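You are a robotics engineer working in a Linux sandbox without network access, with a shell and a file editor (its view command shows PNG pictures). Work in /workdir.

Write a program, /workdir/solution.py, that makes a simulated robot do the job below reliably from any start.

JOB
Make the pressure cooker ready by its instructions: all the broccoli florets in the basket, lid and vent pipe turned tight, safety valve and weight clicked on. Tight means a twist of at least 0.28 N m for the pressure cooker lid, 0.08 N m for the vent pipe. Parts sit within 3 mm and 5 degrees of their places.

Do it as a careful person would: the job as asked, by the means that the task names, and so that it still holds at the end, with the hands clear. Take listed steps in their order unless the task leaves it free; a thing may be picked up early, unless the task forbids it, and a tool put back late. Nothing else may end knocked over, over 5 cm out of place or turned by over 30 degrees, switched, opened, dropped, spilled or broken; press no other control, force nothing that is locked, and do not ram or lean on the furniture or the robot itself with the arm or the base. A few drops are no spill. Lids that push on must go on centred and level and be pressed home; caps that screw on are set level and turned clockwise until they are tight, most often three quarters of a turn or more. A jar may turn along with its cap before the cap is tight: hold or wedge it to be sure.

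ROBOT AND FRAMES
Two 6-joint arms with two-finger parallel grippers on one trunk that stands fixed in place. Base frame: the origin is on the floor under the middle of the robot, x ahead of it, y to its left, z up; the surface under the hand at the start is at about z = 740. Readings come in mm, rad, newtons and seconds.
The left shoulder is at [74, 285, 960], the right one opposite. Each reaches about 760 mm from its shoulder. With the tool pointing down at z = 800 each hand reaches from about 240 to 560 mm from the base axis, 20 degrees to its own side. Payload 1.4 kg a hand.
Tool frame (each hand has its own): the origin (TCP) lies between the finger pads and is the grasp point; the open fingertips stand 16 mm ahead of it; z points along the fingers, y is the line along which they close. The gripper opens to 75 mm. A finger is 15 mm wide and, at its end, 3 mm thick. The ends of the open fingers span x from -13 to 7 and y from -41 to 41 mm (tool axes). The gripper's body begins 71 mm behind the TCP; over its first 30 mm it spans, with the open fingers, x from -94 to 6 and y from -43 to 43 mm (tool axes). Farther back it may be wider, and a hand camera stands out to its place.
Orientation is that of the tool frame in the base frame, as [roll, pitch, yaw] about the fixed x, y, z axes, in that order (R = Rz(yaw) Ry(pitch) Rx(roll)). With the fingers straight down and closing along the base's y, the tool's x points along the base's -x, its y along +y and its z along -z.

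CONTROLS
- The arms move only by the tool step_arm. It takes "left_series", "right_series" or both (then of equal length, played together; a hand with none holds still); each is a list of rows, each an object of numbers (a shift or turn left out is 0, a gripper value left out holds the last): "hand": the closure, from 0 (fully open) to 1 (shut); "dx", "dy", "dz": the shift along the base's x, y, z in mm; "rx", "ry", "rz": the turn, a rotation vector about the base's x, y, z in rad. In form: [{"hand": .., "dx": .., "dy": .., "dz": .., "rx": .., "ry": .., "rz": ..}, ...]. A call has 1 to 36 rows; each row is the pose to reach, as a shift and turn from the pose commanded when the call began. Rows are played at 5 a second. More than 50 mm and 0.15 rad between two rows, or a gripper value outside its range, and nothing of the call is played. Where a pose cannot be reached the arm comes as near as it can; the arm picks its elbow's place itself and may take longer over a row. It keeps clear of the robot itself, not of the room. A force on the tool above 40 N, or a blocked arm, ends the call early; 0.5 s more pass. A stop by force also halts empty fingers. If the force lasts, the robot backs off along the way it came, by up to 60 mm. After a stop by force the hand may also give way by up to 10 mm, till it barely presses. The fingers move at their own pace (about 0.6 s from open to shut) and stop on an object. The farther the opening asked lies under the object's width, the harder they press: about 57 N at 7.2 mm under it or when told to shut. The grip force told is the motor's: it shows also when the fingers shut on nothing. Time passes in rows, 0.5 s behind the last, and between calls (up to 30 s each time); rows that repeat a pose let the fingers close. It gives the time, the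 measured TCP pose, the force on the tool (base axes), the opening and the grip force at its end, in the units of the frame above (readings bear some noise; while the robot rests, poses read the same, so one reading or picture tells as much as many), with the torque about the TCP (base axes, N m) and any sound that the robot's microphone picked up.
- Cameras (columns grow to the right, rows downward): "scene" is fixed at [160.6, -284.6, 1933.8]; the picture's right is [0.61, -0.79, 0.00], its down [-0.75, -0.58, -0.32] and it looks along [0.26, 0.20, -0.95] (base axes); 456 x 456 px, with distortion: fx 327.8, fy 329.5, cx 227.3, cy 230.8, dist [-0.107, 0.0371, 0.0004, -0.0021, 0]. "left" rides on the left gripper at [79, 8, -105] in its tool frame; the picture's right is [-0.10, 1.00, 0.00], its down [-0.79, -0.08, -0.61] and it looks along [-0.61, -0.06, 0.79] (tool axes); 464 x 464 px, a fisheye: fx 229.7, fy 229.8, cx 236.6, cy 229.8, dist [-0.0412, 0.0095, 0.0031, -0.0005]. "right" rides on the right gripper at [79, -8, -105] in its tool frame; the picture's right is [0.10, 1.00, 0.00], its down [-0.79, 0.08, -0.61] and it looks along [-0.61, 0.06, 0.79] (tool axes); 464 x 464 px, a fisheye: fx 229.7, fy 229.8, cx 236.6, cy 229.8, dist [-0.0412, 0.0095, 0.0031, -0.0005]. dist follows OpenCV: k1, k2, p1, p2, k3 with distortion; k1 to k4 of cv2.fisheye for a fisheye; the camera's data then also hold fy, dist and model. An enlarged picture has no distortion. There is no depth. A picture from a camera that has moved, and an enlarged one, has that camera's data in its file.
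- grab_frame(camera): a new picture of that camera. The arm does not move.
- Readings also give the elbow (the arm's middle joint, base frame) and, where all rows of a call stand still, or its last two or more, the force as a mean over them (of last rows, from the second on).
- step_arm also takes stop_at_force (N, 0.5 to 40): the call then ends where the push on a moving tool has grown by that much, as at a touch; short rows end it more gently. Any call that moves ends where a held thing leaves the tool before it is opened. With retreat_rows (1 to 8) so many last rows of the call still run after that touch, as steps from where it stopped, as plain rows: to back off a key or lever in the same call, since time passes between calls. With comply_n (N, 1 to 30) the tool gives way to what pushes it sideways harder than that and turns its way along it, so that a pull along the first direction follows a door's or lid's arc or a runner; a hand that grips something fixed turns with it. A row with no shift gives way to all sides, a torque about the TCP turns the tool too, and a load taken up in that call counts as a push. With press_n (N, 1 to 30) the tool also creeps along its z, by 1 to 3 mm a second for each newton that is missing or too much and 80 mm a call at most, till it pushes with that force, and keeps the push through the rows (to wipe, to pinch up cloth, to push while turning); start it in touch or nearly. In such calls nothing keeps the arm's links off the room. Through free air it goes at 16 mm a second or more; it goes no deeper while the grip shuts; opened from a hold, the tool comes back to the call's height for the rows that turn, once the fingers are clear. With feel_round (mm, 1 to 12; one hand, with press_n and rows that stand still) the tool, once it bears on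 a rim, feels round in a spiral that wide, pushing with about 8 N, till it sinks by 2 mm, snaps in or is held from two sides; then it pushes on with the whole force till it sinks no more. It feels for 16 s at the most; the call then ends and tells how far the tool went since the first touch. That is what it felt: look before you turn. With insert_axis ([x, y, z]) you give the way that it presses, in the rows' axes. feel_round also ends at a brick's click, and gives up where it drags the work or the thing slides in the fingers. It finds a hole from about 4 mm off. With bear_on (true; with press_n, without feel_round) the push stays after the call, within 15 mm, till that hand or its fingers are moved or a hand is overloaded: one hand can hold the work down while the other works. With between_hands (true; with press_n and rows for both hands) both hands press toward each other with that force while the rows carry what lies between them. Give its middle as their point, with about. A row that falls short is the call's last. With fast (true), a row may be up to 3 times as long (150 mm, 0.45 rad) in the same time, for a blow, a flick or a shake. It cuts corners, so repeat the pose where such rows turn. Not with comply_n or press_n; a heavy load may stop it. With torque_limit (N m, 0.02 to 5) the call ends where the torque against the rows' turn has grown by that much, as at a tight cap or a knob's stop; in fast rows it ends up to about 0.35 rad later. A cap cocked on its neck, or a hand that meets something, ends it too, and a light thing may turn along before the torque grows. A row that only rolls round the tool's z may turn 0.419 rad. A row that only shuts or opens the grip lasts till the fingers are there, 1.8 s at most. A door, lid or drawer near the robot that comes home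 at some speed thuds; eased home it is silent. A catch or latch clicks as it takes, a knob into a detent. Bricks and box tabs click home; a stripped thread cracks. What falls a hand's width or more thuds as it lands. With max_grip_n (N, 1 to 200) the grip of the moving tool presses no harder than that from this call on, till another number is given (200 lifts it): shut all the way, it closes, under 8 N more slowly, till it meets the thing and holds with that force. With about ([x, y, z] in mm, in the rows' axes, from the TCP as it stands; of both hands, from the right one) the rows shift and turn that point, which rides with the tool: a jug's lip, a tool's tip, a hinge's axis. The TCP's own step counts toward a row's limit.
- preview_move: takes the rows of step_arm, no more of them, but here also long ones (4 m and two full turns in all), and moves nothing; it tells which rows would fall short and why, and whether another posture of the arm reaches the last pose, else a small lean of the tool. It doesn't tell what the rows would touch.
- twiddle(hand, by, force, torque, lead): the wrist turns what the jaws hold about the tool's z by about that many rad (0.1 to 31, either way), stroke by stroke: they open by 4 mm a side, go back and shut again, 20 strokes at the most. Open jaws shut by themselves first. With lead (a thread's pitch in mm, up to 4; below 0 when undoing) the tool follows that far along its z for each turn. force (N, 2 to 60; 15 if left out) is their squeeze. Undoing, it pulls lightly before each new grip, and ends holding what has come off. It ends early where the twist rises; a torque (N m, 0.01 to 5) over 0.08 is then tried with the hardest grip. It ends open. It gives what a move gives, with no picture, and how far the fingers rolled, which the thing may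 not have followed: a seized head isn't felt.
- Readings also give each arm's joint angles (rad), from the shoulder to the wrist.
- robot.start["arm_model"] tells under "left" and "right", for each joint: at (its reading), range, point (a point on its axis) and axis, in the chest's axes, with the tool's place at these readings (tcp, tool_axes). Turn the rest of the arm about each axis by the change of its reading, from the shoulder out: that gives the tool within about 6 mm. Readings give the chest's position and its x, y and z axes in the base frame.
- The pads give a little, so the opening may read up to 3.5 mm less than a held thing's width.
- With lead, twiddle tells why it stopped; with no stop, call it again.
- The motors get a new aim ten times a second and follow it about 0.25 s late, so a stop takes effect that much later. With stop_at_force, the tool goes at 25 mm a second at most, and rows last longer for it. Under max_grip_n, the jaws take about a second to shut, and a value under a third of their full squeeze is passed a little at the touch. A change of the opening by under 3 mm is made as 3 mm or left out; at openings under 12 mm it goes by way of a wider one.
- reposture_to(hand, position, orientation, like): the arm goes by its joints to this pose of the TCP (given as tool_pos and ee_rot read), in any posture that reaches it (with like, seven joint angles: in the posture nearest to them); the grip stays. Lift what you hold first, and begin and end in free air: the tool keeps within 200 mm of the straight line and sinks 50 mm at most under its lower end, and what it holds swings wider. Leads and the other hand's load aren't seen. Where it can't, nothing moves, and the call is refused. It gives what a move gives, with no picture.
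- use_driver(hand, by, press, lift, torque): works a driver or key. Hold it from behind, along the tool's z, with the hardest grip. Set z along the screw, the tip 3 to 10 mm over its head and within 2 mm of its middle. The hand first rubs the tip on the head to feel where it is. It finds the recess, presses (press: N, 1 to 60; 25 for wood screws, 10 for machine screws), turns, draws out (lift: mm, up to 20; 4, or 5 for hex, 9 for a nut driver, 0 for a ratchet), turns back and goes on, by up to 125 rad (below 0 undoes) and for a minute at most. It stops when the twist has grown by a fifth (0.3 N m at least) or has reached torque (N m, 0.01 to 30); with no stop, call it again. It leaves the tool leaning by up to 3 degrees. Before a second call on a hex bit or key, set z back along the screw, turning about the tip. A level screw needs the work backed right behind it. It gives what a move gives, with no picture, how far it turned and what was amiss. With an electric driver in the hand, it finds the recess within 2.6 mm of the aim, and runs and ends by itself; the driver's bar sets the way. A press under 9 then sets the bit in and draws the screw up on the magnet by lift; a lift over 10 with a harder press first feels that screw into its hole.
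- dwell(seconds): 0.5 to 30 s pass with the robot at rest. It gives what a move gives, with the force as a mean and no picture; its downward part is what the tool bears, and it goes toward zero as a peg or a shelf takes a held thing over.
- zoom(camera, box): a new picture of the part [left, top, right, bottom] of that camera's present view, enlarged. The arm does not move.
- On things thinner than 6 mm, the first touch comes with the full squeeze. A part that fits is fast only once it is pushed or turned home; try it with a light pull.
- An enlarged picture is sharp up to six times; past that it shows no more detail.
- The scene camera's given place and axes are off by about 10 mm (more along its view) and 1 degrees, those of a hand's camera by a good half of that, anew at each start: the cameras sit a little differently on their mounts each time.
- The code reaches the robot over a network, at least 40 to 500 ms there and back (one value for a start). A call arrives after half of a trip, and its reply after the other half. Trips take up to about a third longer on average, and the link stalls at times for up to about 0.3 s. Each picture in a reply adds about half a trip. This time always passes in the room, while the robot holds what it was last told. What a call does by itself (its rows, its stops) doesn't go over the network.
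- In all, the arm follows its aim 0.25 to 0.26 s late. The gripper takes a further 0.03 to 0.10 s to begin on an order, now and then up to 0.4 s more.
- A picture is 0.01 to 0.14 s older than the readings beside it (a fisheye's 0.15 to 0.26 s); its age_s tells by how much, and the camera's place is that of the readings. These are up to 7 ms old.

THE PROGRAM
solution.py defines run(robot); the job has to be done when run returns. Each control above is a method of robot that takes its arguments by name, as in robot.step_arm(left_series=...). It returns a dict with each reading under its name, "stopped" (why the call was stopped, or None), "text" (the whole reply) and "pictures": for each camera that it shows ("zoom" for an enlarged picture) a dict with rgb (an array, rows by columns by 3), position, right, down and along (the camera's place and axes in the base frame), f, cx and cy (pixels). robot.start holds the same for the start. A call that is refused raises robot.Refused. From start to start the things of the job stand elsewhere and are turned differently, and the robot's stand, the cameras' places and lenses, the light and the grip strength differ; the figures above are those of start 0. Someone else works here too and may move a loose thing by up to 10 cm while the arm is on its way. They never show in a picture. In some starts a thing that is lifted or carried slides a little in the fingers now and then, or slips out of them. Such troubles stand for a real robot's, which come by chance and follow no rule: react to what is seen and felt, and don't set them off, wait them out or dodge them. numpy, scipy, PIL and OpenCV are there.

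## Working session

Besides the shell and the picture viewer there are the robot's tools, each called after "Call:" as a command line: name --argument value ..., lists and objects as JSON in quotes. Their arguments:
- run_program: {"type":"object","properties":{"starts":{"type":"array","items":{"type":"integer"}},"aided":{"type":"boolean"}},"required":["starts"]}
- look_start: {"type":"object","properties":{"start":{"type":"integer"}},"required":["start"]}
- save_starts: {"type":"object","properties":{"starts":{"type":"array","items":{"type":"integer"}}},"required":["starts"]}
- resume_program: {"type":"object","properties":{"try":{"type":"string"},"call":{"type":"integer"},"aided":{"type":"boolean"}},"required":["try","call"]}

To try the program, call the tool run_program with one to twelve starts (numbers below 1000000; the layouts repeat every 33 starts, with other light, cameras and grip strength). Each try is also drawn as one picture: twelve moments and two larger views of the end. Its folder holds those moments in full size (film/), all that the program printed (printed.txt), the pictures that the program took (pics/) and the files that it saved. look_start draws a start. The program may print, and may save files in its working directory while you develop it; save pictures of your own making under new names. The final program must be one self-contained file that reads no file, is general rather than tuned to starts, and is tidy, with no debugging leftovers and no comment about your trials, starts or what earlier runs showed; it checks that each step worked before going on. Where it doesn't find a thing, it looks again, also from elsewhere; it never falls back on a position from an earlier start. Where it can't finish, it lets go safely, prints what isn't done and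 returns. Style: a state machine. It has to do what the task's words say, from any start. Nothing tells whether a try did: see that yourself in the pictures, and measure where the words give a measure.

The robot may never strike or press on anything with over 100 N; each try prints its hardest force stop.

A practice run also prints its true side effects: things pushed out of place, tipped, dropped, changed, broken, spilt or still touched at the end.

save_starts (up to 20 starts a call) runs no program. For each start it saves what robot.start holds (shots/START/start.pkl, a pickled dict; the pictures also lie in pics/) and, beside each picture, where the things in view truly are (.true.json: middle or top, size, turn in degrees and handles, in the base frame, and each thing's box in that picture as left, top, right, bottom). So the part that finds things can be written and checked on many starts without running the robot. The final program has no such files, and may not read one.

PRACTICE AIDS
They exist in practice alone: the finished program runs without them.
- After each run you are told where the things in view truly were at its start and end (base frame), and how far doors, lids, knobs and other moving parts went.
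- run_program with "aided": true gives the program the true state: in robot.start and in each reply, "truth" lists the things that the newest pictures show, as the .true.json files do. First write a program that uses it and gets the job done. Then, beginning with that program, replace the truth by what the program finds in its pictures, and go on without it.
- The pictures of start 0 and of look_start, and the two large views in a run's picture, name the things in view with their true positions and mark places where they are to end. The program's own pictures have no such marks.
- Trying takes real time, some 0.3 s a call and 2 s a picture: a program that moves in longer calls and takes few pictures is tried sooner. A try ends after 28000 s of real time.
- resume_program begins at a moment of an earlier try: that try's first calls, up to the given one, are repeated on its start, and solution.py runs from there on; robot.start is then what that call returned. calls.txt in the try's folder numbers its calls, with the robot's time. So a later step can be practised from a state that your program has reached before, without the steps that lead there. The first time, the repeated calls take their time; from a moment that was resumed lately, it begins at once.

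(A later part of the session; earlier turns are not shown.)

```bash
cd /workdir; cat dev/src/45_things.py dev/src/50_arm.py
```

```text
# ---------------------------------------------------------------- the things and how each is seen and held

SOLID = -1000.0
STEEL, WOOD, RUBBER = (-0.9, -0.24), (-0.3, 1.0), (-3.0, -0.75)
ALL_ROUND = rad(np.arange(0, 360, 10))
LYING = turn([0, np.pi / 2, 0]) @ turn([0, 0, np.pi / 6])


def grip(point, depth, lean, yaw=0.0):
    """The tool's pose when it pinches the point that far ahead of the TCP. Leaning forward raises its heel."""
    axes = tool_axes(rad(yaw), rad(lean))
    return pose(point - depth * axes[:, 2], axes)


def is_lying(frame):
    return tilt_of(frame) > rad(45)


class Thing:
    """A part, and where it was last seen. Its frame has the origin under its middle and z up.

    posts are upright tubes (x, y, inner and outer radius, top) that stand for it in planning.
    Its edges are fitted about the point at the pivot's height. The fingers open to "opening" to take it and to
    "release" to let go, and read a "width" while they hold it.
    """
    name, radius, top, pivot = "", 0.0, 0.0, 0.0
    width, opening, release, squeeze = (0.0, 0.0), FULL_OPENING, FULL_OPENING, 60.0
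    leans, fitting_lean = (0, 10, -10, 20, -20, 30, -30, 38, 45), 90
    symmetry = ALL_ROUND
    small, opaque, flank, bands, edges, least_score, tilting = False, True, None, None, None, 0.4, 0.02

    def __init__(self):
        self.frame, self.level, self.mark, self.fitted = None, TABLE, object(), False

    @property
    def place(self):
        return self.frame[:3, 3]

    @property
    def middle(self):
        return apply(self.frame, self.pivot * UP)

    def posts(self):
        return [(0, 0, SOLID, self.radius, self.top)]

    def obstacles(self):
        if is_lying(self.frame):
            return np.array([[*apply(self.frame, self.top / 2 * UP)[:2], SOLID, np.hypot(self.radius, self.top / 2),
                              self.level + 2 * self.radius]])
        posts = np.array(self.posts(), float)
        posts[:, :2] = apply(self.frame, posts[:, :3] * [1, 1, 0])[:, :2]
        posts[:, 4] += self.place[2]
        return posts

    def balls(self):
        """Balls in the thing's frame that stand for it while it is carried."""
        if self.small:
            return np.array([[0, 0, self.top / 2, max(self.radius, self.top / 2), 0]])
        middles = np.vstack([circle(self.radius - 5, 5, 24), circle(self.radius / 2, 5, 8)])
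        return np.column_stack([middles, np.tile([5.0, 0.0], (len(middles), 1))])

    def hull(self, margin=0.0):
        return apply(self.frame, turned_body([(self.radius + margin, 0), (self.radius + margin, self.top)], count=16))

    def grips(self):
        """Grips in the thing's frame, what speaks against each, and whether it serves to put the thing in place."""
        return [(self.grip(lean), 0.0, abs(lean) <= self.fitting_lean) for lean in self.leans]

    def stances(self, frame):
        """The frames that a thing in this frame might as well have."""
        if is_lying(frame):
            return spun(frame, np.arctan2(frame[2, 1], frame[2, 0]) + np.array([0, np.pi]))
        return spun(frame, self.symmetry)

    def lying_frames(self, spot, count):
        """Frames of the thing on its side, with its middle over the spot."""
        return [pose(spot + self.flank * UP - self.top / 2 * toward(yaw), turn(yaw * UP) @ LYING)
                for yaw in np.arange(count) * 2 * np.pi / count]

    def rests(self, spot):
        """The frames in which the thing may be set down on a spot."""
        if self.flank and is_lying(self.frame):
            return [spot] + self.lying_frames(spot[:3, 3], 8)
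        return spun(spot, np.arange(0, 2 * np.pi / len(self.symmetry) - 0.01, rad(40)))

    def find_turn(self, views, frame):
        return frame

    def measure(self, view, spread, cover=None):
        """The thing's frame by that picture, if it is within about that spread of where it was."""
        def model(eye):
            return self.edges(eye) if cover is None else not_behind(self.edges(eye), hull, eye)

        model.__name__ = self.name
        hull = None if cover is None else apply(inverse(self.frame), cover.hull(2.0))
        found = fit(view, model, self.frame, leeway(spread, 3 + spread / 4, self.tilting), spread, self.pivot)
        if found.score > self.least_score and found.seen > 0.3:
            return found.frame


def turn_by_contrast(views, frame, angles, inside, outside, colour):
    """The frame turned to where the points inside differ most from those outside in that colour."""
    frames, gains = spun(frame, angles), np.zeros(len(angles))
    for view in views:
        pixels = [view.project(np.array([apply(one, points) for one in frames])) for points in (inside, outside)]
        change = (view.sample(view.sharp, pixels[1]) - view.sample(view.sharp, pixels[0])) @ colour
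        gains += np.mean(np.clip(change, -0.3, 1.0) * view.shows(pixels[0]) * view.shows(pixels[1]), 1)
    return frames[np.argmax(ndimage.gaussian_filter1d(gains, 2, mode="wrap"))]


class Pot(Thing):
    name, radius, top, pivot = "pot", 92.0, 114.0, 112.0
    width, opening, release = (11.0, 24.0), 42.0, 42.0
    bands = [(55, 112, *STEEL)]
    edges = staticmethod(pot_edges)

    def posts(self):
        return [(0, 0, 77, 92, 114)] + [(x, y, SOLID, 16, 87) for x in (-107, 107) for y in (-11, 11)]

    def hull(self, margin=0.0):
        handles = [(x, y, z) for x in (-124 - margin, 124 + margin) for y in (-26, 26) for z in (68, 88)]
        return np.vstack([super().hull(margin), apply(self.frame, handles)])

    def grips(self):
        brim = np.array([0, 84.5, 109])
        return [(turned(grip(brim, 2, lean, yaw), turn([rad(-skew), 0, 0]), brim), skew / 5, True)
                for lean in (0, 15, 30) for yaw in (0, 180) for skew in (0, 10, 20, 30, 38)]

    def find_turn(self, views, frame):
        inside = np.array([(x, y, 80) for x in (-114, -104, 104, 114) for y in (-20, -10, 0, 10, 20)], float)
        outside = inside @ turn(rad(45) * UP)
        return turn_by_contrast(views, frame, rad(np.arange(-90, 90, 3)), inside, outside, np.add(GREY, DARK))


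class Trivet(Thing):
    name, radius, top, pivot = "trivet", 73.0, 25.0, 23.0
    width, opening, release = (0.8, 6.5), 20.0, 14.0
    symmetry, opaque = rad([0, 120, 240]), False
    bands = [(45, 23, *WOOD), (85, 23, *WOOD), (70.5, 23, -0.75, 0.2)]
    edges = staticmethod(trivet_edges)

    def posts(self):
        return [(0, 0, SOLID, 11, 25), (0, 0, 68, 73, 25)]

    def grips(self):
        inward = [(grip([-26, 0, 21], 7, lean), 0.0, 0 < lean < 20) for lean in (10, 16, 4, 25, 35, 45, -15)]
        return inward + [(grip([-40, 0, 21], 7, lean, 180), 2.0, False) for lean in (0, 15, 30, 45)]

    def find_turn(self, views, frame):
        spokes = spun(np.eye(4), self.symmetry)
        inside, outside = (np.vstack([apply(spoke, [(-out, side, 24) for out in range(18, 62, 4) for side in sides])
                                      for spoke in spokes]) for sides in ((0, 0), (-7, 7)))
        return turn_by_contrast(views, frame, rad(np.arange(-60, 60, 1.0)), inside, outside, GREY)

    def measure(self, view, spread):
        frame = super().measure(view, spread)
        return frame if frame is None else self.find_turn([view], frame)


class Basket(Thing):
    name, radius, top, pivot = "basket", 73.0, 74.0, 40.0
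    width, opening, release = (13.0, 22.0), 42.0, 32.0
    bands = [(50, 40, *STEEL), (85, 40, *WOOD)]
    edges = staticmethod(basket_edges)

    def posts(self):
        return [(0, 0, SOLID, 10, 74), (0, 0, 66, 73, 40)]

    def grip(self, lean):
        return grip([0, 0, 65], 5, lean)


class Ring(Thing):
    name, radius, top, pivot = "ring", 87.0, 9.0, 4.5
    width, opening, release, squeeze = (3.0, 12.0), 26.0, 17.0, 25.0
    opaque, tilting = False, 0.06
    bands = [(82.5, 4.5, *RUBBER)]
    edges = staticmethod(ring_edges)

    def posts(self):
        return [(0, 0, 78, 87, 9)]

    def grips(self):
        return [(grip([0, 82.5, 4.5], 13.5 + lean / 15, lean, yaw), lean / 8, True)
                for lean in (0, 15, 30) for yaw in (0, 180)]


class Lid(Thing):
    name, radius, top, pivot = "lid", 98.0, 58.0, 14.0
    width, opening, release = (36.0, 49.0), 66.0, 60.0
    leans = (0, 10, -10, 20, 30, 38, 45, 52)
    bands = [(60, 24, *STEEL), (110, 14, *WOOD)]
    edges = staticmethod(lid_edges)

    def posts(self):
        return [(0, 0, SOLID, 23, 58), (0, 0, SOLID, 76, 25), (0, 0, SOLID, 98, 16)]

    def grip(self, lean):
        return grip([0, 0, 47], 3, lean)


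class Floret(Thing):
    """It lies on its side, with the origin under its head and x pointing away from its stem."""
    name, radius, top, pivot, small = "floret", 30.0, 41.0, 21.0, True
    width, opening, release, squeeze = (24.0, 58.0), 68.0, 58.0, 4.0
    symmetry = [0.0]
    area = (500, 3200)

    @staticmethod
    def coloured(tint):
        return (tint[..., 0] < -0.36) & (tint[..., 1] > 0.1)

    def posts(self):
        return [(0, 0, SOLID, 14, 41), (0, 12, SOLID, 12, 35), (0, -12, SOLID, 12, 35), (-26, 0, SOLID, 11, 28)]

    def measure(self, view, spread):
        patches = blobs(view, self, self.level + self.pivot)
        place, pixels = min(patches, key=lambda one: flat_distance(one[0], self.place), default=(None, None))
        if place is not None and flat_distance(place, self.place) < 2 * spread + 10:
            light = view.sharp[pixels[:, 1].astype(int), pixels[:, 0].astype(int), 1]
            stem = light > np.mean(np.percentile(light, [30, 95]))
            points = view.on_level(pixels, self.level + self.pivot)
            head = points[~stem].mean(0)
            return pose([*head[:2], self.level], turn(heading(head - points[stem].mean(0)) * UP))

    def grips(self):
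        return [(grip([0, 0, 20], 7, lean, yaw), 8 * abs(np.sin(rad(yaw))) ** 1.5, True)
                for lean in (0, 12, -12, 25, 40) for yaw in (0, 20, -20, 40, -40, 180, 155, -155)]


class Fitting(Thing):
    """A small part that goes onto the lid upright, and may be found lying on its flank."""
    small, fitting_lean = True, 0
    leans = (0, 15, -15, 30, 40, 45, 50, 55, -35, -40, -45, -50, 75, -75, 90, -90)

    def measure(self, view, spread):
        guesses = [self.frame]
        if not self.fitted:
            patches = [place for place, _ in blobs(view, self, self.level + self.flank)]
            spot = np.r_[min(patches, key=lambda one: flat_distance(one, self.place), default=self.place)[:2], self.level]
            guesses, spread = [pose(spot), pose(spot, turn(rad(30) * UP))] + self.lying_frames(spot, 12), 7
        fits = [fit(view, self.edges, guess, leeway(spread, 3 + spread / 4, 0.025, 0.2), spread, self.pivot) for guess in guesses]
        found = max(fits, key=lambda one: one.score)
        if found.score > self.least_score and found.seen > 0.3:
            return found.frame


class Valve(Fitting):
    name, radius, top, pivot, flank = "safety valve", 9.0, 20.0, 14.0, 9.0
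    width, opening, release = (14.0, 20.5), 38.0, 30.0
    area = (170, 700)
    edges = staticmethod(valve_edges)

    @staticmethod
    def coloured(tint):
        return tint[..., 0] > 0.42

    def grip(self, lean):
        return grip([0, 0, 14], 10 + abs(lean) / 30, lean)


class Weight(Fitting):
    name, radius, top, pivot, flank = "weight", 15.0, 33.0, 22.0, 15.0
    width, opening, release = (26.0, 32.5), 50.0, 42.0
    area = (330, 1500)
    edges = staticmethod(weight_edges)

    @staticmethod
    def coloured(tint):
        warmth = tint[..., 0] + tint[..., 1]
        return (warmth < -0.15) & (warmth + 0.4 * tint[..., 2] < -0.42) & (tint[..., 2] < -0.25) & (tint[..., 0] > -0.4)

    def grip(self, lean):
        return grip([0, 0, 13], 8, lean)


class Pipe(Fitting):
    name, radius, top, pivot, flank = "vent pipe", 10.0, 32.0, 12.0, 8.5
    width, opening, release = (5.0, 21.0), 32.0, 24.0
    area = (130, 800)
    edges = staticmethod(pipe_edges)

    @staticmethod
    def coloured(tint):
        return (tint[..., 1] > 0.31) & (np.abs(tint[..., 0]) < 0.25)

    def grip(self, lean):
        return grip([0, 0, 24], 8 + abs(lean) / 20, lean)


# ---------------------------------------------------------------- moving one arm

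class Arm:
    """One arm with its hand camera. Moves are closed on the readings, which takes out the arm's sag."""

    def __init__(self, robot, side, readings):
        self.robot, self.side, self.readings = robot, side, readings
        foot = np.add(robot.start["arm_model"][side]["point"][0], robot.start["chest position"])
        self.reach = Reach([foot[0], foot[1], robot.start["chest position"][2]])
        self.lens = robot.start["pictures"][side]
        self.mount = inverse(self.reading) @ self.camera_as_told(self.lens)
        self.errors = np.zeros(14)
        self.table_tint = np.zeros(3)
        self.held, self.hold = None, None
        self.stopped, self.text = None, ""

    @property
    def reading(self):
        angles = self.readings[self.side + "_ee_rot"]
        return pose(self.readings[self.side + "_tool_pos"], Rotation.from_euler("xyz", angles).as_matrix())

    @property
    def tool(self):
        return self.actual(self.reading)

    def hinges(self, reading):
        """The axes of the first eight errors: the foot's two tilts and the six joints' offsets."""
        return [(self.reach.foot, axis) for axis in np.eye(3)[:2]] + self.reach.joints(reading)

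    def actual(self, reading):
        """Where the tool is when it is read there. Errors 8 to 10 shift the foot, the last three turn the camera."""
        tool = reading
        for (point, axis), error in zip(self.hinges(reading)[::-1], self.errors[7::-1]):
            tool = turned(tool, turn(error * axis), point)
        return shifted(tool, self.errors[8:11])

    def camera(self, tool):
        return tool @ pose(np.zeros(3), turn(self.errors[11:])) @ self.mount

    def as_read(self, tool):
        reading = tool
        for _ in range(3):
            reading = reading @ inverse(self.actual(reading)) @ tool
        return reading

    @property
    def opening(self):
        return self.readings[self.side + "_opening"]

    @property
    def force(self):
        return np.array(self.readings[self.side + "_wrist_force"], float)

    @staticmethod
    def camera_as_told(picture):
        axes = np.array([picture["right"], picture["down"], picture["along"]], float).T
        return pose(picture["position"], Rotation.from_matrix(axes).as_matrix())

    def call(self, control, **arguments):
        try:
            reply = getattr(self.robot, control)(**arguments)
        except self.robot.Refused as refusal:
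            raise Trouble("%s was refused: %s" % (control, refusal))
        self.readings.update({key: value for key, value in reply.items() if key.startswith(("left_", "right_"))})
        self.stopped, self.text = reply.get("stopped"), reply.get("text", "")
        return reply

    def view(self, box=None):
        if box is None:
            picture = self.call("grab_frame", camera=self.side)["pictures"][self.side]
        else:
            picture = self.call("zoom", camera=self.side, box=[float(edge) for edge in box])["pictures"]["zoom"]
        return View(picture, self)

    def close_view(self, place, radius):
        """An enlarged picture of a ball of that radius."""
        whole = View(self.lens, self)
        half = np.clip(whole.focal[0] * radius / norm(place - whole.eye), whole.size / 12, whole.size / 3)
        middle = np.clip(whole.project(place), half, whole.size - half)
        return self.view(np.r_[middle - half, middle + half])

    def finger_view(self):
        return self.close_view(apply(self.tool, [0, 0, 5]), 60)

    def calibrate_camera(self, views):
        """Place the camera on the hand by the fingers' outline, which stays sharp in a blend of pictures."""
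        view = views[0]
        view.rgb = np.mean([one.rgb for one in views], 0)
        view.clear = np.pad(np.ones((view.size - 6,) * 2, np.uint8), 3)
        fingers = finger_edges(np.mean([one.opening for one in views]))
        found = fit(view, lambda eye: fingers, view.tool, leeway(14, 14, 0.008, 0.008), search=10)
        if found.score > 0.45:
            self.mount = inverse(found.frame) @ view.camera
        return found.score > 0.45

    def play(self, path, opening=None, rest=1, **options):
        """Run through the poses, five a second. True if nothing stopped the arm."""
        path = [self.as_read(step) for step in path]
        path += path[-1:] * rest
        for first in range(0, len(path), 36):
            start, rows = self.reading, []
            for step in path[first:first + 36]:
                change = np.r_[step[:3, 3] - start[:3, 3], turn_vector(step[:3, :3] @ start[:3, :3].T)]
                rows.append(dict(zip(("dx", "dy", "dz", "rx", "ry", "rz"), map(float, change))))
                if opening is not None:
                    rows[-1]["hand"] = float(np.clip(1 - opening / FULL_OPENING, 0, 1))
            self.call("step_arm", **{self.side + "_series": rows}, **options)
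            if self.stopped:
                return False
        return True

    @staticmethod
    def paced(way, speed):
        """Poses along a densely sampled way, a fifth of a second apart, with a soft start and stop."""
        steps = [gap(a, b) for a, b in zip(way, way[1:])]
        time = np.r_[0, np.cumsum([max(length / speed, angle / min(0.5, speed / 100)) for length, angle in steps])]
        count = int(np.ceil(5 * time[-1])) + 1
        weights = np.minimum(np.minimum(np.arange(count), np.arange(count)[::-1]) + 1, 2)
        places = np.interp(np.cumsum(weights) / weights.sum() * time[-1], time, np.arange(len(way)))
        return [blend(way[int(at)], way[min(int(at) + 1, len(way) - 1)], at % 1) for at in places]

    def line(self, goal, speed=80.0, **options):
        return self.play(self.paced([self.tool, goal], speed), **options)

    def follow(self, way, speed, opening=None):
        if not self.play(self.paced(way, speed), opening):
            raise Trouble("the %s arm was stopped: %s" % (self.side, self.stopped))

    def steer(self, goal, speed):
        self.follow([self.tool, goal], speed)

    def settle(self, goal, speed=60.0, within=0.8, tries=3):
        """Go straight to the goal and trim until the readings agree with it."""
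        for _ in range(tries):
            self.steer(goal, speed)
            length, angle = gap(self.tool, goal)
            if length < within and angle < rad(0.8):
                break

    def set_opening(self, opening, **options):
        self.play([self.tool], opening, rest=2, **options)

    def shut(self, squeeze):
        """Close the fingers with that force, until they come no further."""
        for _ in range(4):
            before = self.opening
            self.set_opening(0.0, max_grip_n=squeeze)
            if self.readings[self.side + "_gripper_force"] > 0.6 * min(squeeze, 40) or before - self.opening < 0.5:
                break

    def sweep(self, start, goal):
        """A way that swings about the arm's foot, so that it stays within reach."""
        a, b = self.reach.posture(start), self.reach.posture(goal)
        length, angle = gap(start, goal)
        count = int(max(length / 25, max(angle, abs(b[5] - a[5])) / 0.15)) + 2
        way = []
        for share in np.linspace(0, 1, count):
            step = self.reach.tool(a + share * (b - a))
            step[2, 3] = start[2, 3] + share * (goal[2, 3] - start[2, 3])
            way.append(step)
        return way

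    def drawn_in(self, tool):
        """The pose, moved toward the arm's foot as far as it needs to be within reach."""
        inward = -toward(self.reach.bearing(tool[:3, 3]))
        for distance in range(0, 90, 6):
            if self.slack(shifted(tool, distance * inward)) > 0:
                return shifted(tool, distance * inward)
        return tool

    def slack(self, tools):
        """How far the poses are inside the arm's limits, which hold for the roll as it is read."""
        return self.reach.slack(tools @ turned(np.eye(4), turn(-self.errors[7] * UP), np.array([-HAND_CRANK, 0, 0])))

    def route(self, goal, room, balls):
        """The lowest way up, across and down that keeps the balls clear of the room."""
        start, best = self.tool, None
        ends = room.clearance(np.array([start, goal]), balls)
        for height in np.arange(min(start[2, 3], goal[2, 3]), max(TABLE + 330, start[2, 3] + 1), 15.0):
            tops = [self.drawn_in(raised(end, height - end[2, 3])) if height > end[2, 3] else end
                    for end in (start, goal)]
            across = np.array(self.sweep(*tops))
            needed = np.minimum(np.min([np.minimum(least, 18) - 2 + 0.3 * np.linalg.norm(across[:, :3, 3] - end[:3, 3], axis=1)
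                                        for least, end in zip(ends, (start, goal))], 0), 18)
            shafts = np.array([[blend(end, top, share) for share in (0.2, 0.4, 0.7)]
                               for end, top in zip((start, goal), tops)])
            merit = (min(np.min(room.clearance(across, balls) - needed), 0)
                     + min(np.min(room.clearance(shafts, balls).T - np.minimum(ends, 8) + 2), 0)
                     + 2 * min(self.slack(across).min() + 5, 0))
            if best is None or merit > best[0]:
                best = (merit, [start, *across, goal])
            if merit >= 0:
                break
        return best[1]

    def shape(self, opening=None):
        """The balls that fill the hand and what it holds."""
        balls = hand_shape(max(self.opening, opening or 0.0))
        if self.held is None:
            return balls
        load = self.held.balls()
        load[:, :3] = apply(self.hold, load[:, :3])
        return np.vstack([balls, load])

    def travel(self, goal, room, opening=None):
        self.follow(self.route(goal, room, self.shape(opening)), 170.0 if self.held is None else 120.0, opening)
        if gap(self.tool, goal)[0] > 4:
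            self.settle(goal, within=3.0)
```

```bash
cd /workdir; cat dev/src/55_calib.py dev/src/57_search.py dev/src/60_plan.py
```

```text
# ---------------------------------------------------------------- calibrating the arms on what they see

ERROR_SPREAD = np.r_[rad([0.4, 0.5, 0.7, 0.7, 1.3, 2.0, 2.0, 4.0]), 4.0, 4.0, 4.0, rad([0.4, 0.4, 0.4])]


class Calibration:
    """Finds both arms' errors from sightings of things that stand upright on the table and have not moved."""

    def __init__(self, arms):
        self.arms, self.sightings, self.marks = list(arms), [], {}

    def add(self, view, frame, thing, level):
        """The thing was seen at this frame; its foot is known to be at that level."""
        local = inverse(view.camera) @ frame
        point = apply(frame, thing.pivot * UP)
        self.marks.setdefault(thing.mark, point[:2].copy())
        self.sightings.append((view.arm, view.reading, apply(local, thing.pivot * UP), local[:3, 2], thing.mark,
                               level + thing.pivot, not thing.small))

    def solve(self, rounds=2):
        marks = list(self.marks)
        size = 28 + 2 * len(marks)
        for _ in range(rounds):
            prior = np.r_[np.tile(ERROR_SPREAD, 2), np.full(2 * len(marks), 1000.0)] ** -2
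            normal = np.diag(prior)
            pull = -prior * np.r_[self.arms[0].errors, self.arms[1].errors, np.zeros(2 * len(marks))]
            for arm, reading, local_point, local_axis, mark, height, wide in self.sightings:
                tool = arm.actual(reading)
                camera = arm.camera(tool)
                point, axis = apply(camera, local_point), camera[:3, :3] @ local_axis
                hinges = arm.hinges(reading) + [(tool[:3, 3], one) for one in tool[:3, :3].T]
                origins, axes = (np.array(part) for part in zip(*hinges))
                turns = np.vstack([np.cross(axes, point - origins).T, np.cross(axes, UP).T[:2]])
                slope = np.zeros((5, size))
                first = 14 * self.arms.index(arm)
                slope[:, first:first + 14] = np.hstack([turns[:, :8], np.eye(5)[:, :3], turns[:, 8:]])
                first = 28 + 2 * marks.index(mark)
                slope[:2, first:first + 2] = -np.eye(2)
                sight, distance = unit(point - camera[:3, 3]), norm(point - camera[:3, 3])
                along = np.outer(sight, sight)
                weight = np.eye(5) / (0.01 + distance / 30000 if wide else 0.05)
                weight[:3, :3] = (np.eye(3) - along) / (0.5 + (distance / 280) ** 2) + along / (1 + (distance / 150) ** 2)
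                miss = weight @ np.r_[self.marks[mark] - point[:2], height - point[2], -axis[:2]]
                slope = weight @ slope
                trust = 1 / (1 + miss @ miss / 30)
                normal += trust * slope.T @ slope
                pull += trust * slope.T @ miss
            change = np.linalg.solve(normal, pull)
            for index, arm in enumerate(self.arms):
                arm.errors = arm.errors + change[14 * index:14 * index + 14]
            for index, mark in enumerate(marks):
                self.marks[mark] = self.marks[mark] + change[28 + 2 * index:30 + 2 * index]


# ---------------------------------------------------------------- searching the table

CELL = 3.0
GRID = np.stack(np.meshgrid(np.arange(130, 1000, CELL), np.arange(-750, 870, CELL), indexing="ij"), -1)


def plan_view(view, height):
    """The picture laid onto a level plane, and where it shows that plane well."""
    points = np.dstack([GRID, np.full(GRID.shape[:2], height)])
    pixels = view.project(points)
    steep = np.linalg.norm(points - view.eye, axis=-1) < 2.6 * (view.eye[2] - height)
    return view.sample(view.sharp, pixels), view.shows(pixels) & steep


def tints(logs):
    """Red over green, green over blue, and green, as logarithms."""
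    return logs @ np.array([[1, 0, 0], [-1, 1, 1], [0, -1, 0]], np.float32)


def table_tint(views):
    """The commonest colour on the table's level before the robot."""
    samples = []
    for view in views:
        image, shown = plan_view(view, TABLE)
        samples.append(tints(image[shown & (np.abs(GRID - [520, 60]) < [200, 450]).all(2)]))
    samples = np.vstack(samples)
    tint = np.median(samples, 0)
    for _ in range(3):
        tint = np.median(samples[np.linalg.norm(samples[:, :2] - tint[:2], axis=1) < 0.2], 0)
    return tint


def circle_places(view, radius, height, count=4):
    """Where the picture shows circles of about that radius at about that height."""
    image, shown = plan_view(view, height)
    slope = cv2.Sobel(image, cv2.CV_32F, 0, 1) + 1j * cv2.Sobel(image, cv2.CV_32F, 1, 0)
    slope = (slope * slope).sum(2) / ((np.abs(slope) ** 2).sum(2) + 1.0) * shown
    steps = np.arange(-int(1.2 * radius / CELL), int(1.2 * radius / CELL) + 1) * CELL
    offsets, votes = steps[:, None] + 1j * steps, 0
    for scale in (0.93, 1.0, 1.07):
        band = np.exp(-0.5 * ((np.abs(offsets) - scale * radius) / 3) ** 2)
        kernel = band / band.sum() * np.exp(2j * np.angle(offsets))
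        votes = np.maximum(votes, sum(cv2.filter2D(part(slope), -1, part(kernel), borderType=cv2.BORDER_CONSTANT)
                                      for part in (np.real, np.imag)))
    tops = (votes == ndimage.maximum_filter(votes, 15)) & (votes > 0.2)
    return GRID[tops][np.argsort(-votes[tops])[:count]]


def coloured_right(view, frame, bands):
    """Whether circles round the thing's middle are as warm in colour, beside the table's, as they should be."""
    for radius, height, least, most in bands:
        pixels = view.project(apply(frame, circle(radius, height)))
        warmth = (tints(view.sample(view.sharp, pixels)) - view.arm.table_tint)[view.shows(pixels), :2].sum(1)
        if len(warmth) and np.mean((warmth > least) & (warmth < most)) < 0.5:
            return False
    return True


def best_cluster(votes, width):
    """Of (place, merit, ...) tuples, those around the place that has most merit near it."""
    def near(vote):
        return [other for other in votes if flat_distance(vote[0], other[0]) < width]
    return max((near(vote) for vote in votes), key=lambda group: sum(one[1] for one in group), default=[])


def round_sightings(thing, views):
    """Fits of a big round thing that agree with each other, as (place, merit, view, fit)."""
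    votes = []
    for view in views:
        for x, y in circle_places(view, thing.radius - 2, thing.level + thing.pivot):
            found = fit(view, thing.edges, pose([x, y, thing.level]), leeway(18, 18, 0.05), 12, thing.pivot)
            if found.seen > 0.45 and found.score > 0.48 and coloured_right(view, found.frame, thing.bands):
                merit = (found.score - 0.35) * np.exp(-0.5 * ((found.place[2] - thing.level) / 30) ** 2)
                votes.append((found.place, merit, view, found))
    return best_cluster(votes, 55)


def hidden_by(view, things, margin=4.0):
    """The picture's pixels that those things cover."""
    mask = np.zeros((view.size, view.size), np.uint8)
    for thing in things:
        pixels = np.clip(view.project(thing.hull(margin)), -9000, 9000)
        cv2.fillConvexPoly(mask, cv2.convexHull(np.round(pixels).astype(np.int32)), 1)
    return mask > 0


def blobs(view, thing, height, hidden=False):
    """Patches of the thing's colour and size, as (place at that height, pixels)."""
    blur = 0.8 if view.fisheye is not None else 2.0
    mask = thing.coloured(tints(view.logs(blur)) - view.arm.table_tint) & (view.clear > 0) & ~np.asarray(hidden)
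    count, labels = cv2.connectedComponents(cv2.morphologyEx(mask.astype(np.uint8), cv2.MORPH_CLOSE, np.ones((3, 3))))
    found = []
    for label in 1 + np.flatnonzero(np.bincount(labels.ravel(), minlength=count)[1:] >= 12):
        pixels = np.argwhere(labels == label)[:, ::-1].astype(float)
        middle = pixels.mean(0)
        ray, right, down = view.rays(middle + [[0, 0], [1, 0], [0, 1]])
        place = view.on_level(middle, height)
        area = len(pixels) * norm(np.cross(right - ray, down - ray)) * norm(place - view.eye) ** 2
        narrow, wide = np.linalg.eigvalsh(np.cov(pixels.T) + np.eye(2) / 12)
        compact = wide < 12 * narrow and len(pixels) > 7 * np.sqrt(narrow * wide)
        if ray[2] < -0.15 and compact and thing.area[0] < area < thing.area[1]:
            found.append((place, pixels))
    return found


def small_sightings(thing, views, covers, chart):
    """Places on the table where a small thing seems to be, the likeliest first."""
    votes = []
    for view in views:
        for place, _ in blobs(view, thing, TABLE + 3 + thing.pivot, hidden_by(view, covers)):
            if chart.on_table(place, -8) and norm(place - view.eye) < 750:
                votes.append((place, (350 / max(norm(place - view.eye), 250)) ** 2))
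    places = []
    while votes:
        group = best_cluster(votes, 22)
        places.append(np.average([vote[0] for vote in group], 0, [vote[1] for vote in group]))
        votes = [vote for vote in votes if flat_distance(vote[0], places[-1]) > 35]
    return places


def distance_map(mask):
    """The distance from the marked cells in mm, negative inside them."""
    if not mask.any():
        return np.full(mask.shape, 1000.0)
    return CELL * (ndimage.distance_transform_edt(~mask) - ndimage.distance_transform_edt(mask))


def look_up(chart, points):
    cells = np.round((np.asarray(points)[..., :2] - GRID[0, 0]) / CELL).astype(int)
    return chart[np.clip(cells[..., 0], 0, chart.shape[0] - 1), np.clip(cells[..., 1], 0, chart.shape[1] - 1)]


def opened(mask, cells):
    return cv2.morphologyEx(mask.astype(np.uint8), cv2.MORPH_OPEN, np.ones((cells, cells))) > 0


class Chart:
    """The table without the job's parts: its edges, the prep board, other low things and the instruction card."""

    def __init__(self, views, things, drying_place):
        layers = []
        for view in views:
            image, shown = plan_view(view, TABLE + 3)
            pixels = np.clip(np.round(view.project(np.dstack([GRID, np.full(shown.shape, TABLE + 3)]))), 0, view.size - 1)
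            shown &= ~hidden_by(view, things, 6)[pixels[..., 1].astype(int), pixels[..., 0].astype(int)]
            layers.append(np.ma.array(tints(image) - view.arm.table_tint, mask=np.dstack([~shown] * 3)))
        red, green, light = np.moveaxis(np.ma.median(np.ma.stack(layers), 0).filled(0.0), 2, 0)
        grey, yellow = red + green < -0.2, green - red + 0.25 * light > 0.21
        wood = ~grey & ~yellow
        x, y = GRID[:, 0, 0], GRID[0, :, 1]
        share = ndimage.uniform_filter1d(wood[:, (y > -300) & (y < 500)].mean(1), 3)
        self.front = x[np.flatnonzero((share < 0.35) & (x < 420)).max(initial=0)] + CELL
        share = ndimage.uniform_filter1d(wood[(x > self.front + 5) & (x < self.front + 330)].mean(0), 3)
        self.right = y[np.flatnonzero((share < 0.2) & (y < -380)).max(initial=0)] + CELL
        self.left = y[np.flatnonzero((share < 0.2) & (y > 480)).min(initial=len(y) - 1)] - CELL
        self.inside = np.min([GRID[..., 0] - self.front, GRID[..., 1] - self.right, self.left - GRID[..., 1]], 0)

        board = np.zeros(wood.shape, np.uint8)
        cream = opened((red < -0.14) & (light > 0.5) & (self.inside > 0) & (GRID[..., 0] < self.front + 280), 3)
        count, labels = cv2.connectedComponents(cv2.dilate(cream.astype(np.uint8), np.ones((9, 9))))
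        if count > 1:
            cells = np.argwhere(cream & (labels == np.argmax(np.bincount(labels[cream]))))[:, ::-1]
            cv2.fillConvexPoly(board, np.round(cv2.boxPoints(cv2.minAreaRect(cells))).astype(np.int32), 1)
        self.board = distance_map(board > 0)
        other = (self.inside > 6) & (self.board > 7)
        self.card = distance_map(opened(grey & other & (GRID[..., 0] > self.front + 280), 15))
        _, labels = cv2.connectedComponents(opened(yellow & other & (red > -0.25), 4).astype(np.uint8))
        low = (labels > 0) & (np.bincount(labels.ravel())[labels] * CELL ** 2 > 800)
        self.low = distance_map(low | (np.linalg.norm(GRID - drying_place[:2], axis=2) < 100))

    def on_table(self, place, margin):
        return look_up(self.inside, place) > margin and look_up(self.card, place) > margin

    def level(self, place):
        return TABLE + 8.0 if look_up(self.board, place) < 0 else TABLE


NO_POSTS = np.zeros((0, 5))


class Room:
    """All that a hand and its load have to keep clear of."""

    def __init__(self, chart, posts):
        self.chart, self.posts = chart, np.vstack([NO_POSTS, *posts])

    def clearance(self, tools, balls):
        """For each pose, the least distance from the room of the balls that ride with it."""
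        centres = np.einsum("...ij,nj->...ni", tools[..., :3, :3], balls[:, :3]) + tools[..., None, :3, 3]
        height = centres[..., 2]

        def apart(beside, above):
            return np.hypot(np.maximum(beside, 0), np.maximum(above, 0)) + np.minimum(np.maximum(beside, above), 0)

        least = height - TABLE + balls[:, 4]
        for x, y, inner, outer, top in self.posts:
            close = np.hypot(tools[..., 0, 3] - x, tools[..., 1, 3] - y) < outer + 260
            out = np.hypot(centres[close, :, 0] - x, centres[close, :, 1] - y)
            distance = apart(np.maximum(out - outer, inner - out), height[close] - top)
            least[close] = np.minimum(least[close], distance + balls[:, 4])
        if self.chart is not None:
            least = np.minimum(least, centres[..., 1] - self.chart.right)
            for layer, top in ((self.chart.board, 8), (self.chart.low, 12), (self.chart.card, 275)):
                least = np.minimum(least, apart(look_up(layer, centres), height - TABLE - top) + balls[:, 4])
        return np.min(least - balls[:, 3], -1)


# ---------------------------------------------------------------- planning grips, stopovers and the pot's way

HOVER, NEAR = 60.0, 24.0
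STOPOVER = 7.0
Move = collections.namedtuple("Move", "arm tool spot cost")


def effort(arm, tools, room, opening):
    """What speaks against each pose of the tool; infinite where it is out of reach or would hit something."""
    slack = np.min([arm.slack(tools), arm.slack(backed(tools, NEAR)) + 4, arm.slack(raised(tools, NEAR)) + 4], 0)
    cost, within = np.full(slack.shape, np.inf), slack > 4
    tools, balls = tools[within], hand_shape(opening)
    clearance = np.minimum(room.clearance(tools, balls), room.clearance(backed(tools, 40), balls))
    strain = (np.maximum(24 - slack[within], 0) / 5 + np.maximum(14 - clearance, 0) / 2
              + 4 * np.arccos(np.clip(-tools[:, 2, 2], -1, 1)) + 0.6 * np.abs(arm.reach.posture(tools)[5]))
    cost[within] = np.where(clearance > 1, strain, np.inf)
    return cost


def margins(points, chart, posts):
    """How far the points are from everything that stands on the table, and from its edges."""
    least = np.min([look_up(layer, points) for layer in (chart.inside, chart.card, chart.low)], 0)
    for x, y, _, outer, _ in posts:
        least = np.minimum(least, np.hypot(points[..., 0] - x, points[..., 1] - y) - outer)
    return least


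def free_spots(thing, room, feet, keep_off):
    """Frames in which the thing could be set down, on the table or on the board, and what speaks against each."""
    points = GRID[::3, ::3].reshape(-1, 2)
    board = look_up(room.chart.board, points)
    margin = margins(points, room.chart, np.vstack([room.posts, keep_off])) - thing.radius
    margin = np.minimum(margin, np.where(board > 0, board - thing.radius, 1.5 * (-board - min(thing.radius, 22))))
    distance = np.min([np.linalg.norm(points - foot[:2], axis=1) for foot in feet], 0)
    spots, taken = [], np.zeros(len(points), bool)
    for index in np.argsort(distance / 20 - np.minimum(margin, 45)):
        if margin[index] > 8 and distance[index] < 640 and not taken[index]:
            taken |= np.linalg.norm(points - points[index], axis=1) < 40
            spots.append((pose([*points[index], room.chart.level(points[index])]), max(35 - margin[index], 0) / 6))
    return spots


def plan_move(thing, arms, room, goal=None, keep_off=None):
    """The first move of the easiest way to bring the thing to one of the goal's frames in the first arm's hand.

    With keep_off, posts that mark ground to be cleared, the thing is to be set down somewhere else.
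    """
    grips, drawbacks, fitting = (np.array(part) for part in zip(*thing.grips()))

    def rate(arm, frames):
        """For each frame and grip, the effort in the best stance and the tool's pose in it."""
        stances = [thing.stances(frame) for frame in frames]
        tools = np.concatenate(stances)[:, None] @ grips
        cuts = np.cumsum([len(some) for some in stances])[:-1]
        costs = np.split(effort(arm, tools, room, thing.opening), cuts)
        return np.array([cost.min(0) for cost in costs]), tools[costs[0].argmin(0), np.arange(len(grips))]

    finish = np.where(fitting, drawbacks, np.inf)
    if goal is not None:
        finish += effort(arms[0], goal[:, None] @ grips, room, thing.release).min(0)
    here = [rate(arm, [thing.frame]) for arm in arms]
    total = here[0][0][0] + finish
    best = Move(arms[0], here[0][1][total.argmin()], None, total.min() if keep_off is None else np.inf)
    spots = free_spots(thing, room, [arm.reach.foot for arm in arms], NO_POSTS if keep_off is None else keep_off)
    if spots and best.cost > finish.min() + STOPOVER + 3:
        frames, levels, against = zip(*[(frame, spot[2, 3], cost) for spot, cost in spots for frame in thing.rests(spot)])
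        there = [rate(arm, frames)[0] + np.array(against)[:, None] for arm in arms]
        onward = np.min(there[0] + finish, 1)
        for costs in there * 2 if keep_off is None else []:
            leaving = np.min(costs + onward[:, None], 0) + drawbacks + STOPOVER
            onward = np.minimum(onward, np.min(costs + leaving, 1))
        for arm, (cost, tools), costs in zip(arms, here, there):
            total = cost + drawbacks + costs + onward[:, None] + STOPOVER
            if total.min() < best.cost:
                spot, index = np.unravel_index(total.argmin(), total.shape)
                best = Move(arm, tools[index], (frames[spot], levels[spot]), total.min())
    if best.cost == np.inf:
        raise Trouble("there is no way to take the " + thing.name)
    return best


def plan_way(pot, foot, chart, loose):
    """Points along which to slide the pot to where the arm works best, and the loose things that are in the way."""
    ground = np.min([chart.inside + 16, chart.board, chart.low, chart.card - 45], 0) - 80
    points = GRID[::2, ::2].reshape(-1, 2)
    distance = np.linalg.norm(points - foot[:2], axis=1)
    ends = points[(look_up(ground, points) > 8) & (distance > 290) & (distance < 410)]
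    if not len(ends):
        raise Trouble("there is no room for the pot within reach")
    shares = np.linspace(0, 1, 21)[:, None]
    across = unit(ends - pot.place[:2])[:, ::-1] * [1, -1]
    bows = np.arange(-120, 121, 15)
    ways = (pot.place[:2] + shares * (ends - pot.place[:2])[:, None, None]
            + bows[:, None, None] * np.sin(np.pi * shares) * across[:, None, None])
    room = look_up(ground, ways)
    room = np.min(room + np.maximum(22 - room[..., :1], 0) * np.maximum(1 - 4 * shares[:, 0], 0), 2)
    distance = np.linalg.norm(ends - foot[:2], axis=1)[:, None]
    cost = (np.maximum(22 - room, 0) ** 2 / 25 + np.abs(bows) / 60 + np.linalg.norm(ends - pot.place[:2], axis=1)[:, None] / 80
            + np.maximum(np.abs(distance - 335) - 20, 0) ** 2 / 110)
    gaps = []
    for thing in loose:
        apart = np.linalg.norm(ways - thing.middle[:2], axis=3)
        passing = np.min(apart - np.minimum(80 + thing.radius + 14, apart[..., :1] - 2 + 40 * shares[:, 0]), 2)
        gaps.append(np.minimum(passing, apart[..., -1] - (150 if thing.small else 0)))
        cost += np.where(gaps[-1] < 0, 12 if thing.radius > 90 else 6, np.maximum(15 - gaps[-1], 0) / 8)
    best = np.unravel_index(cost.argmin(), cost.shape)
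    return ways[best], [thing for thing, spare in zip(loose, gaps) if spare[best] < 0]
```

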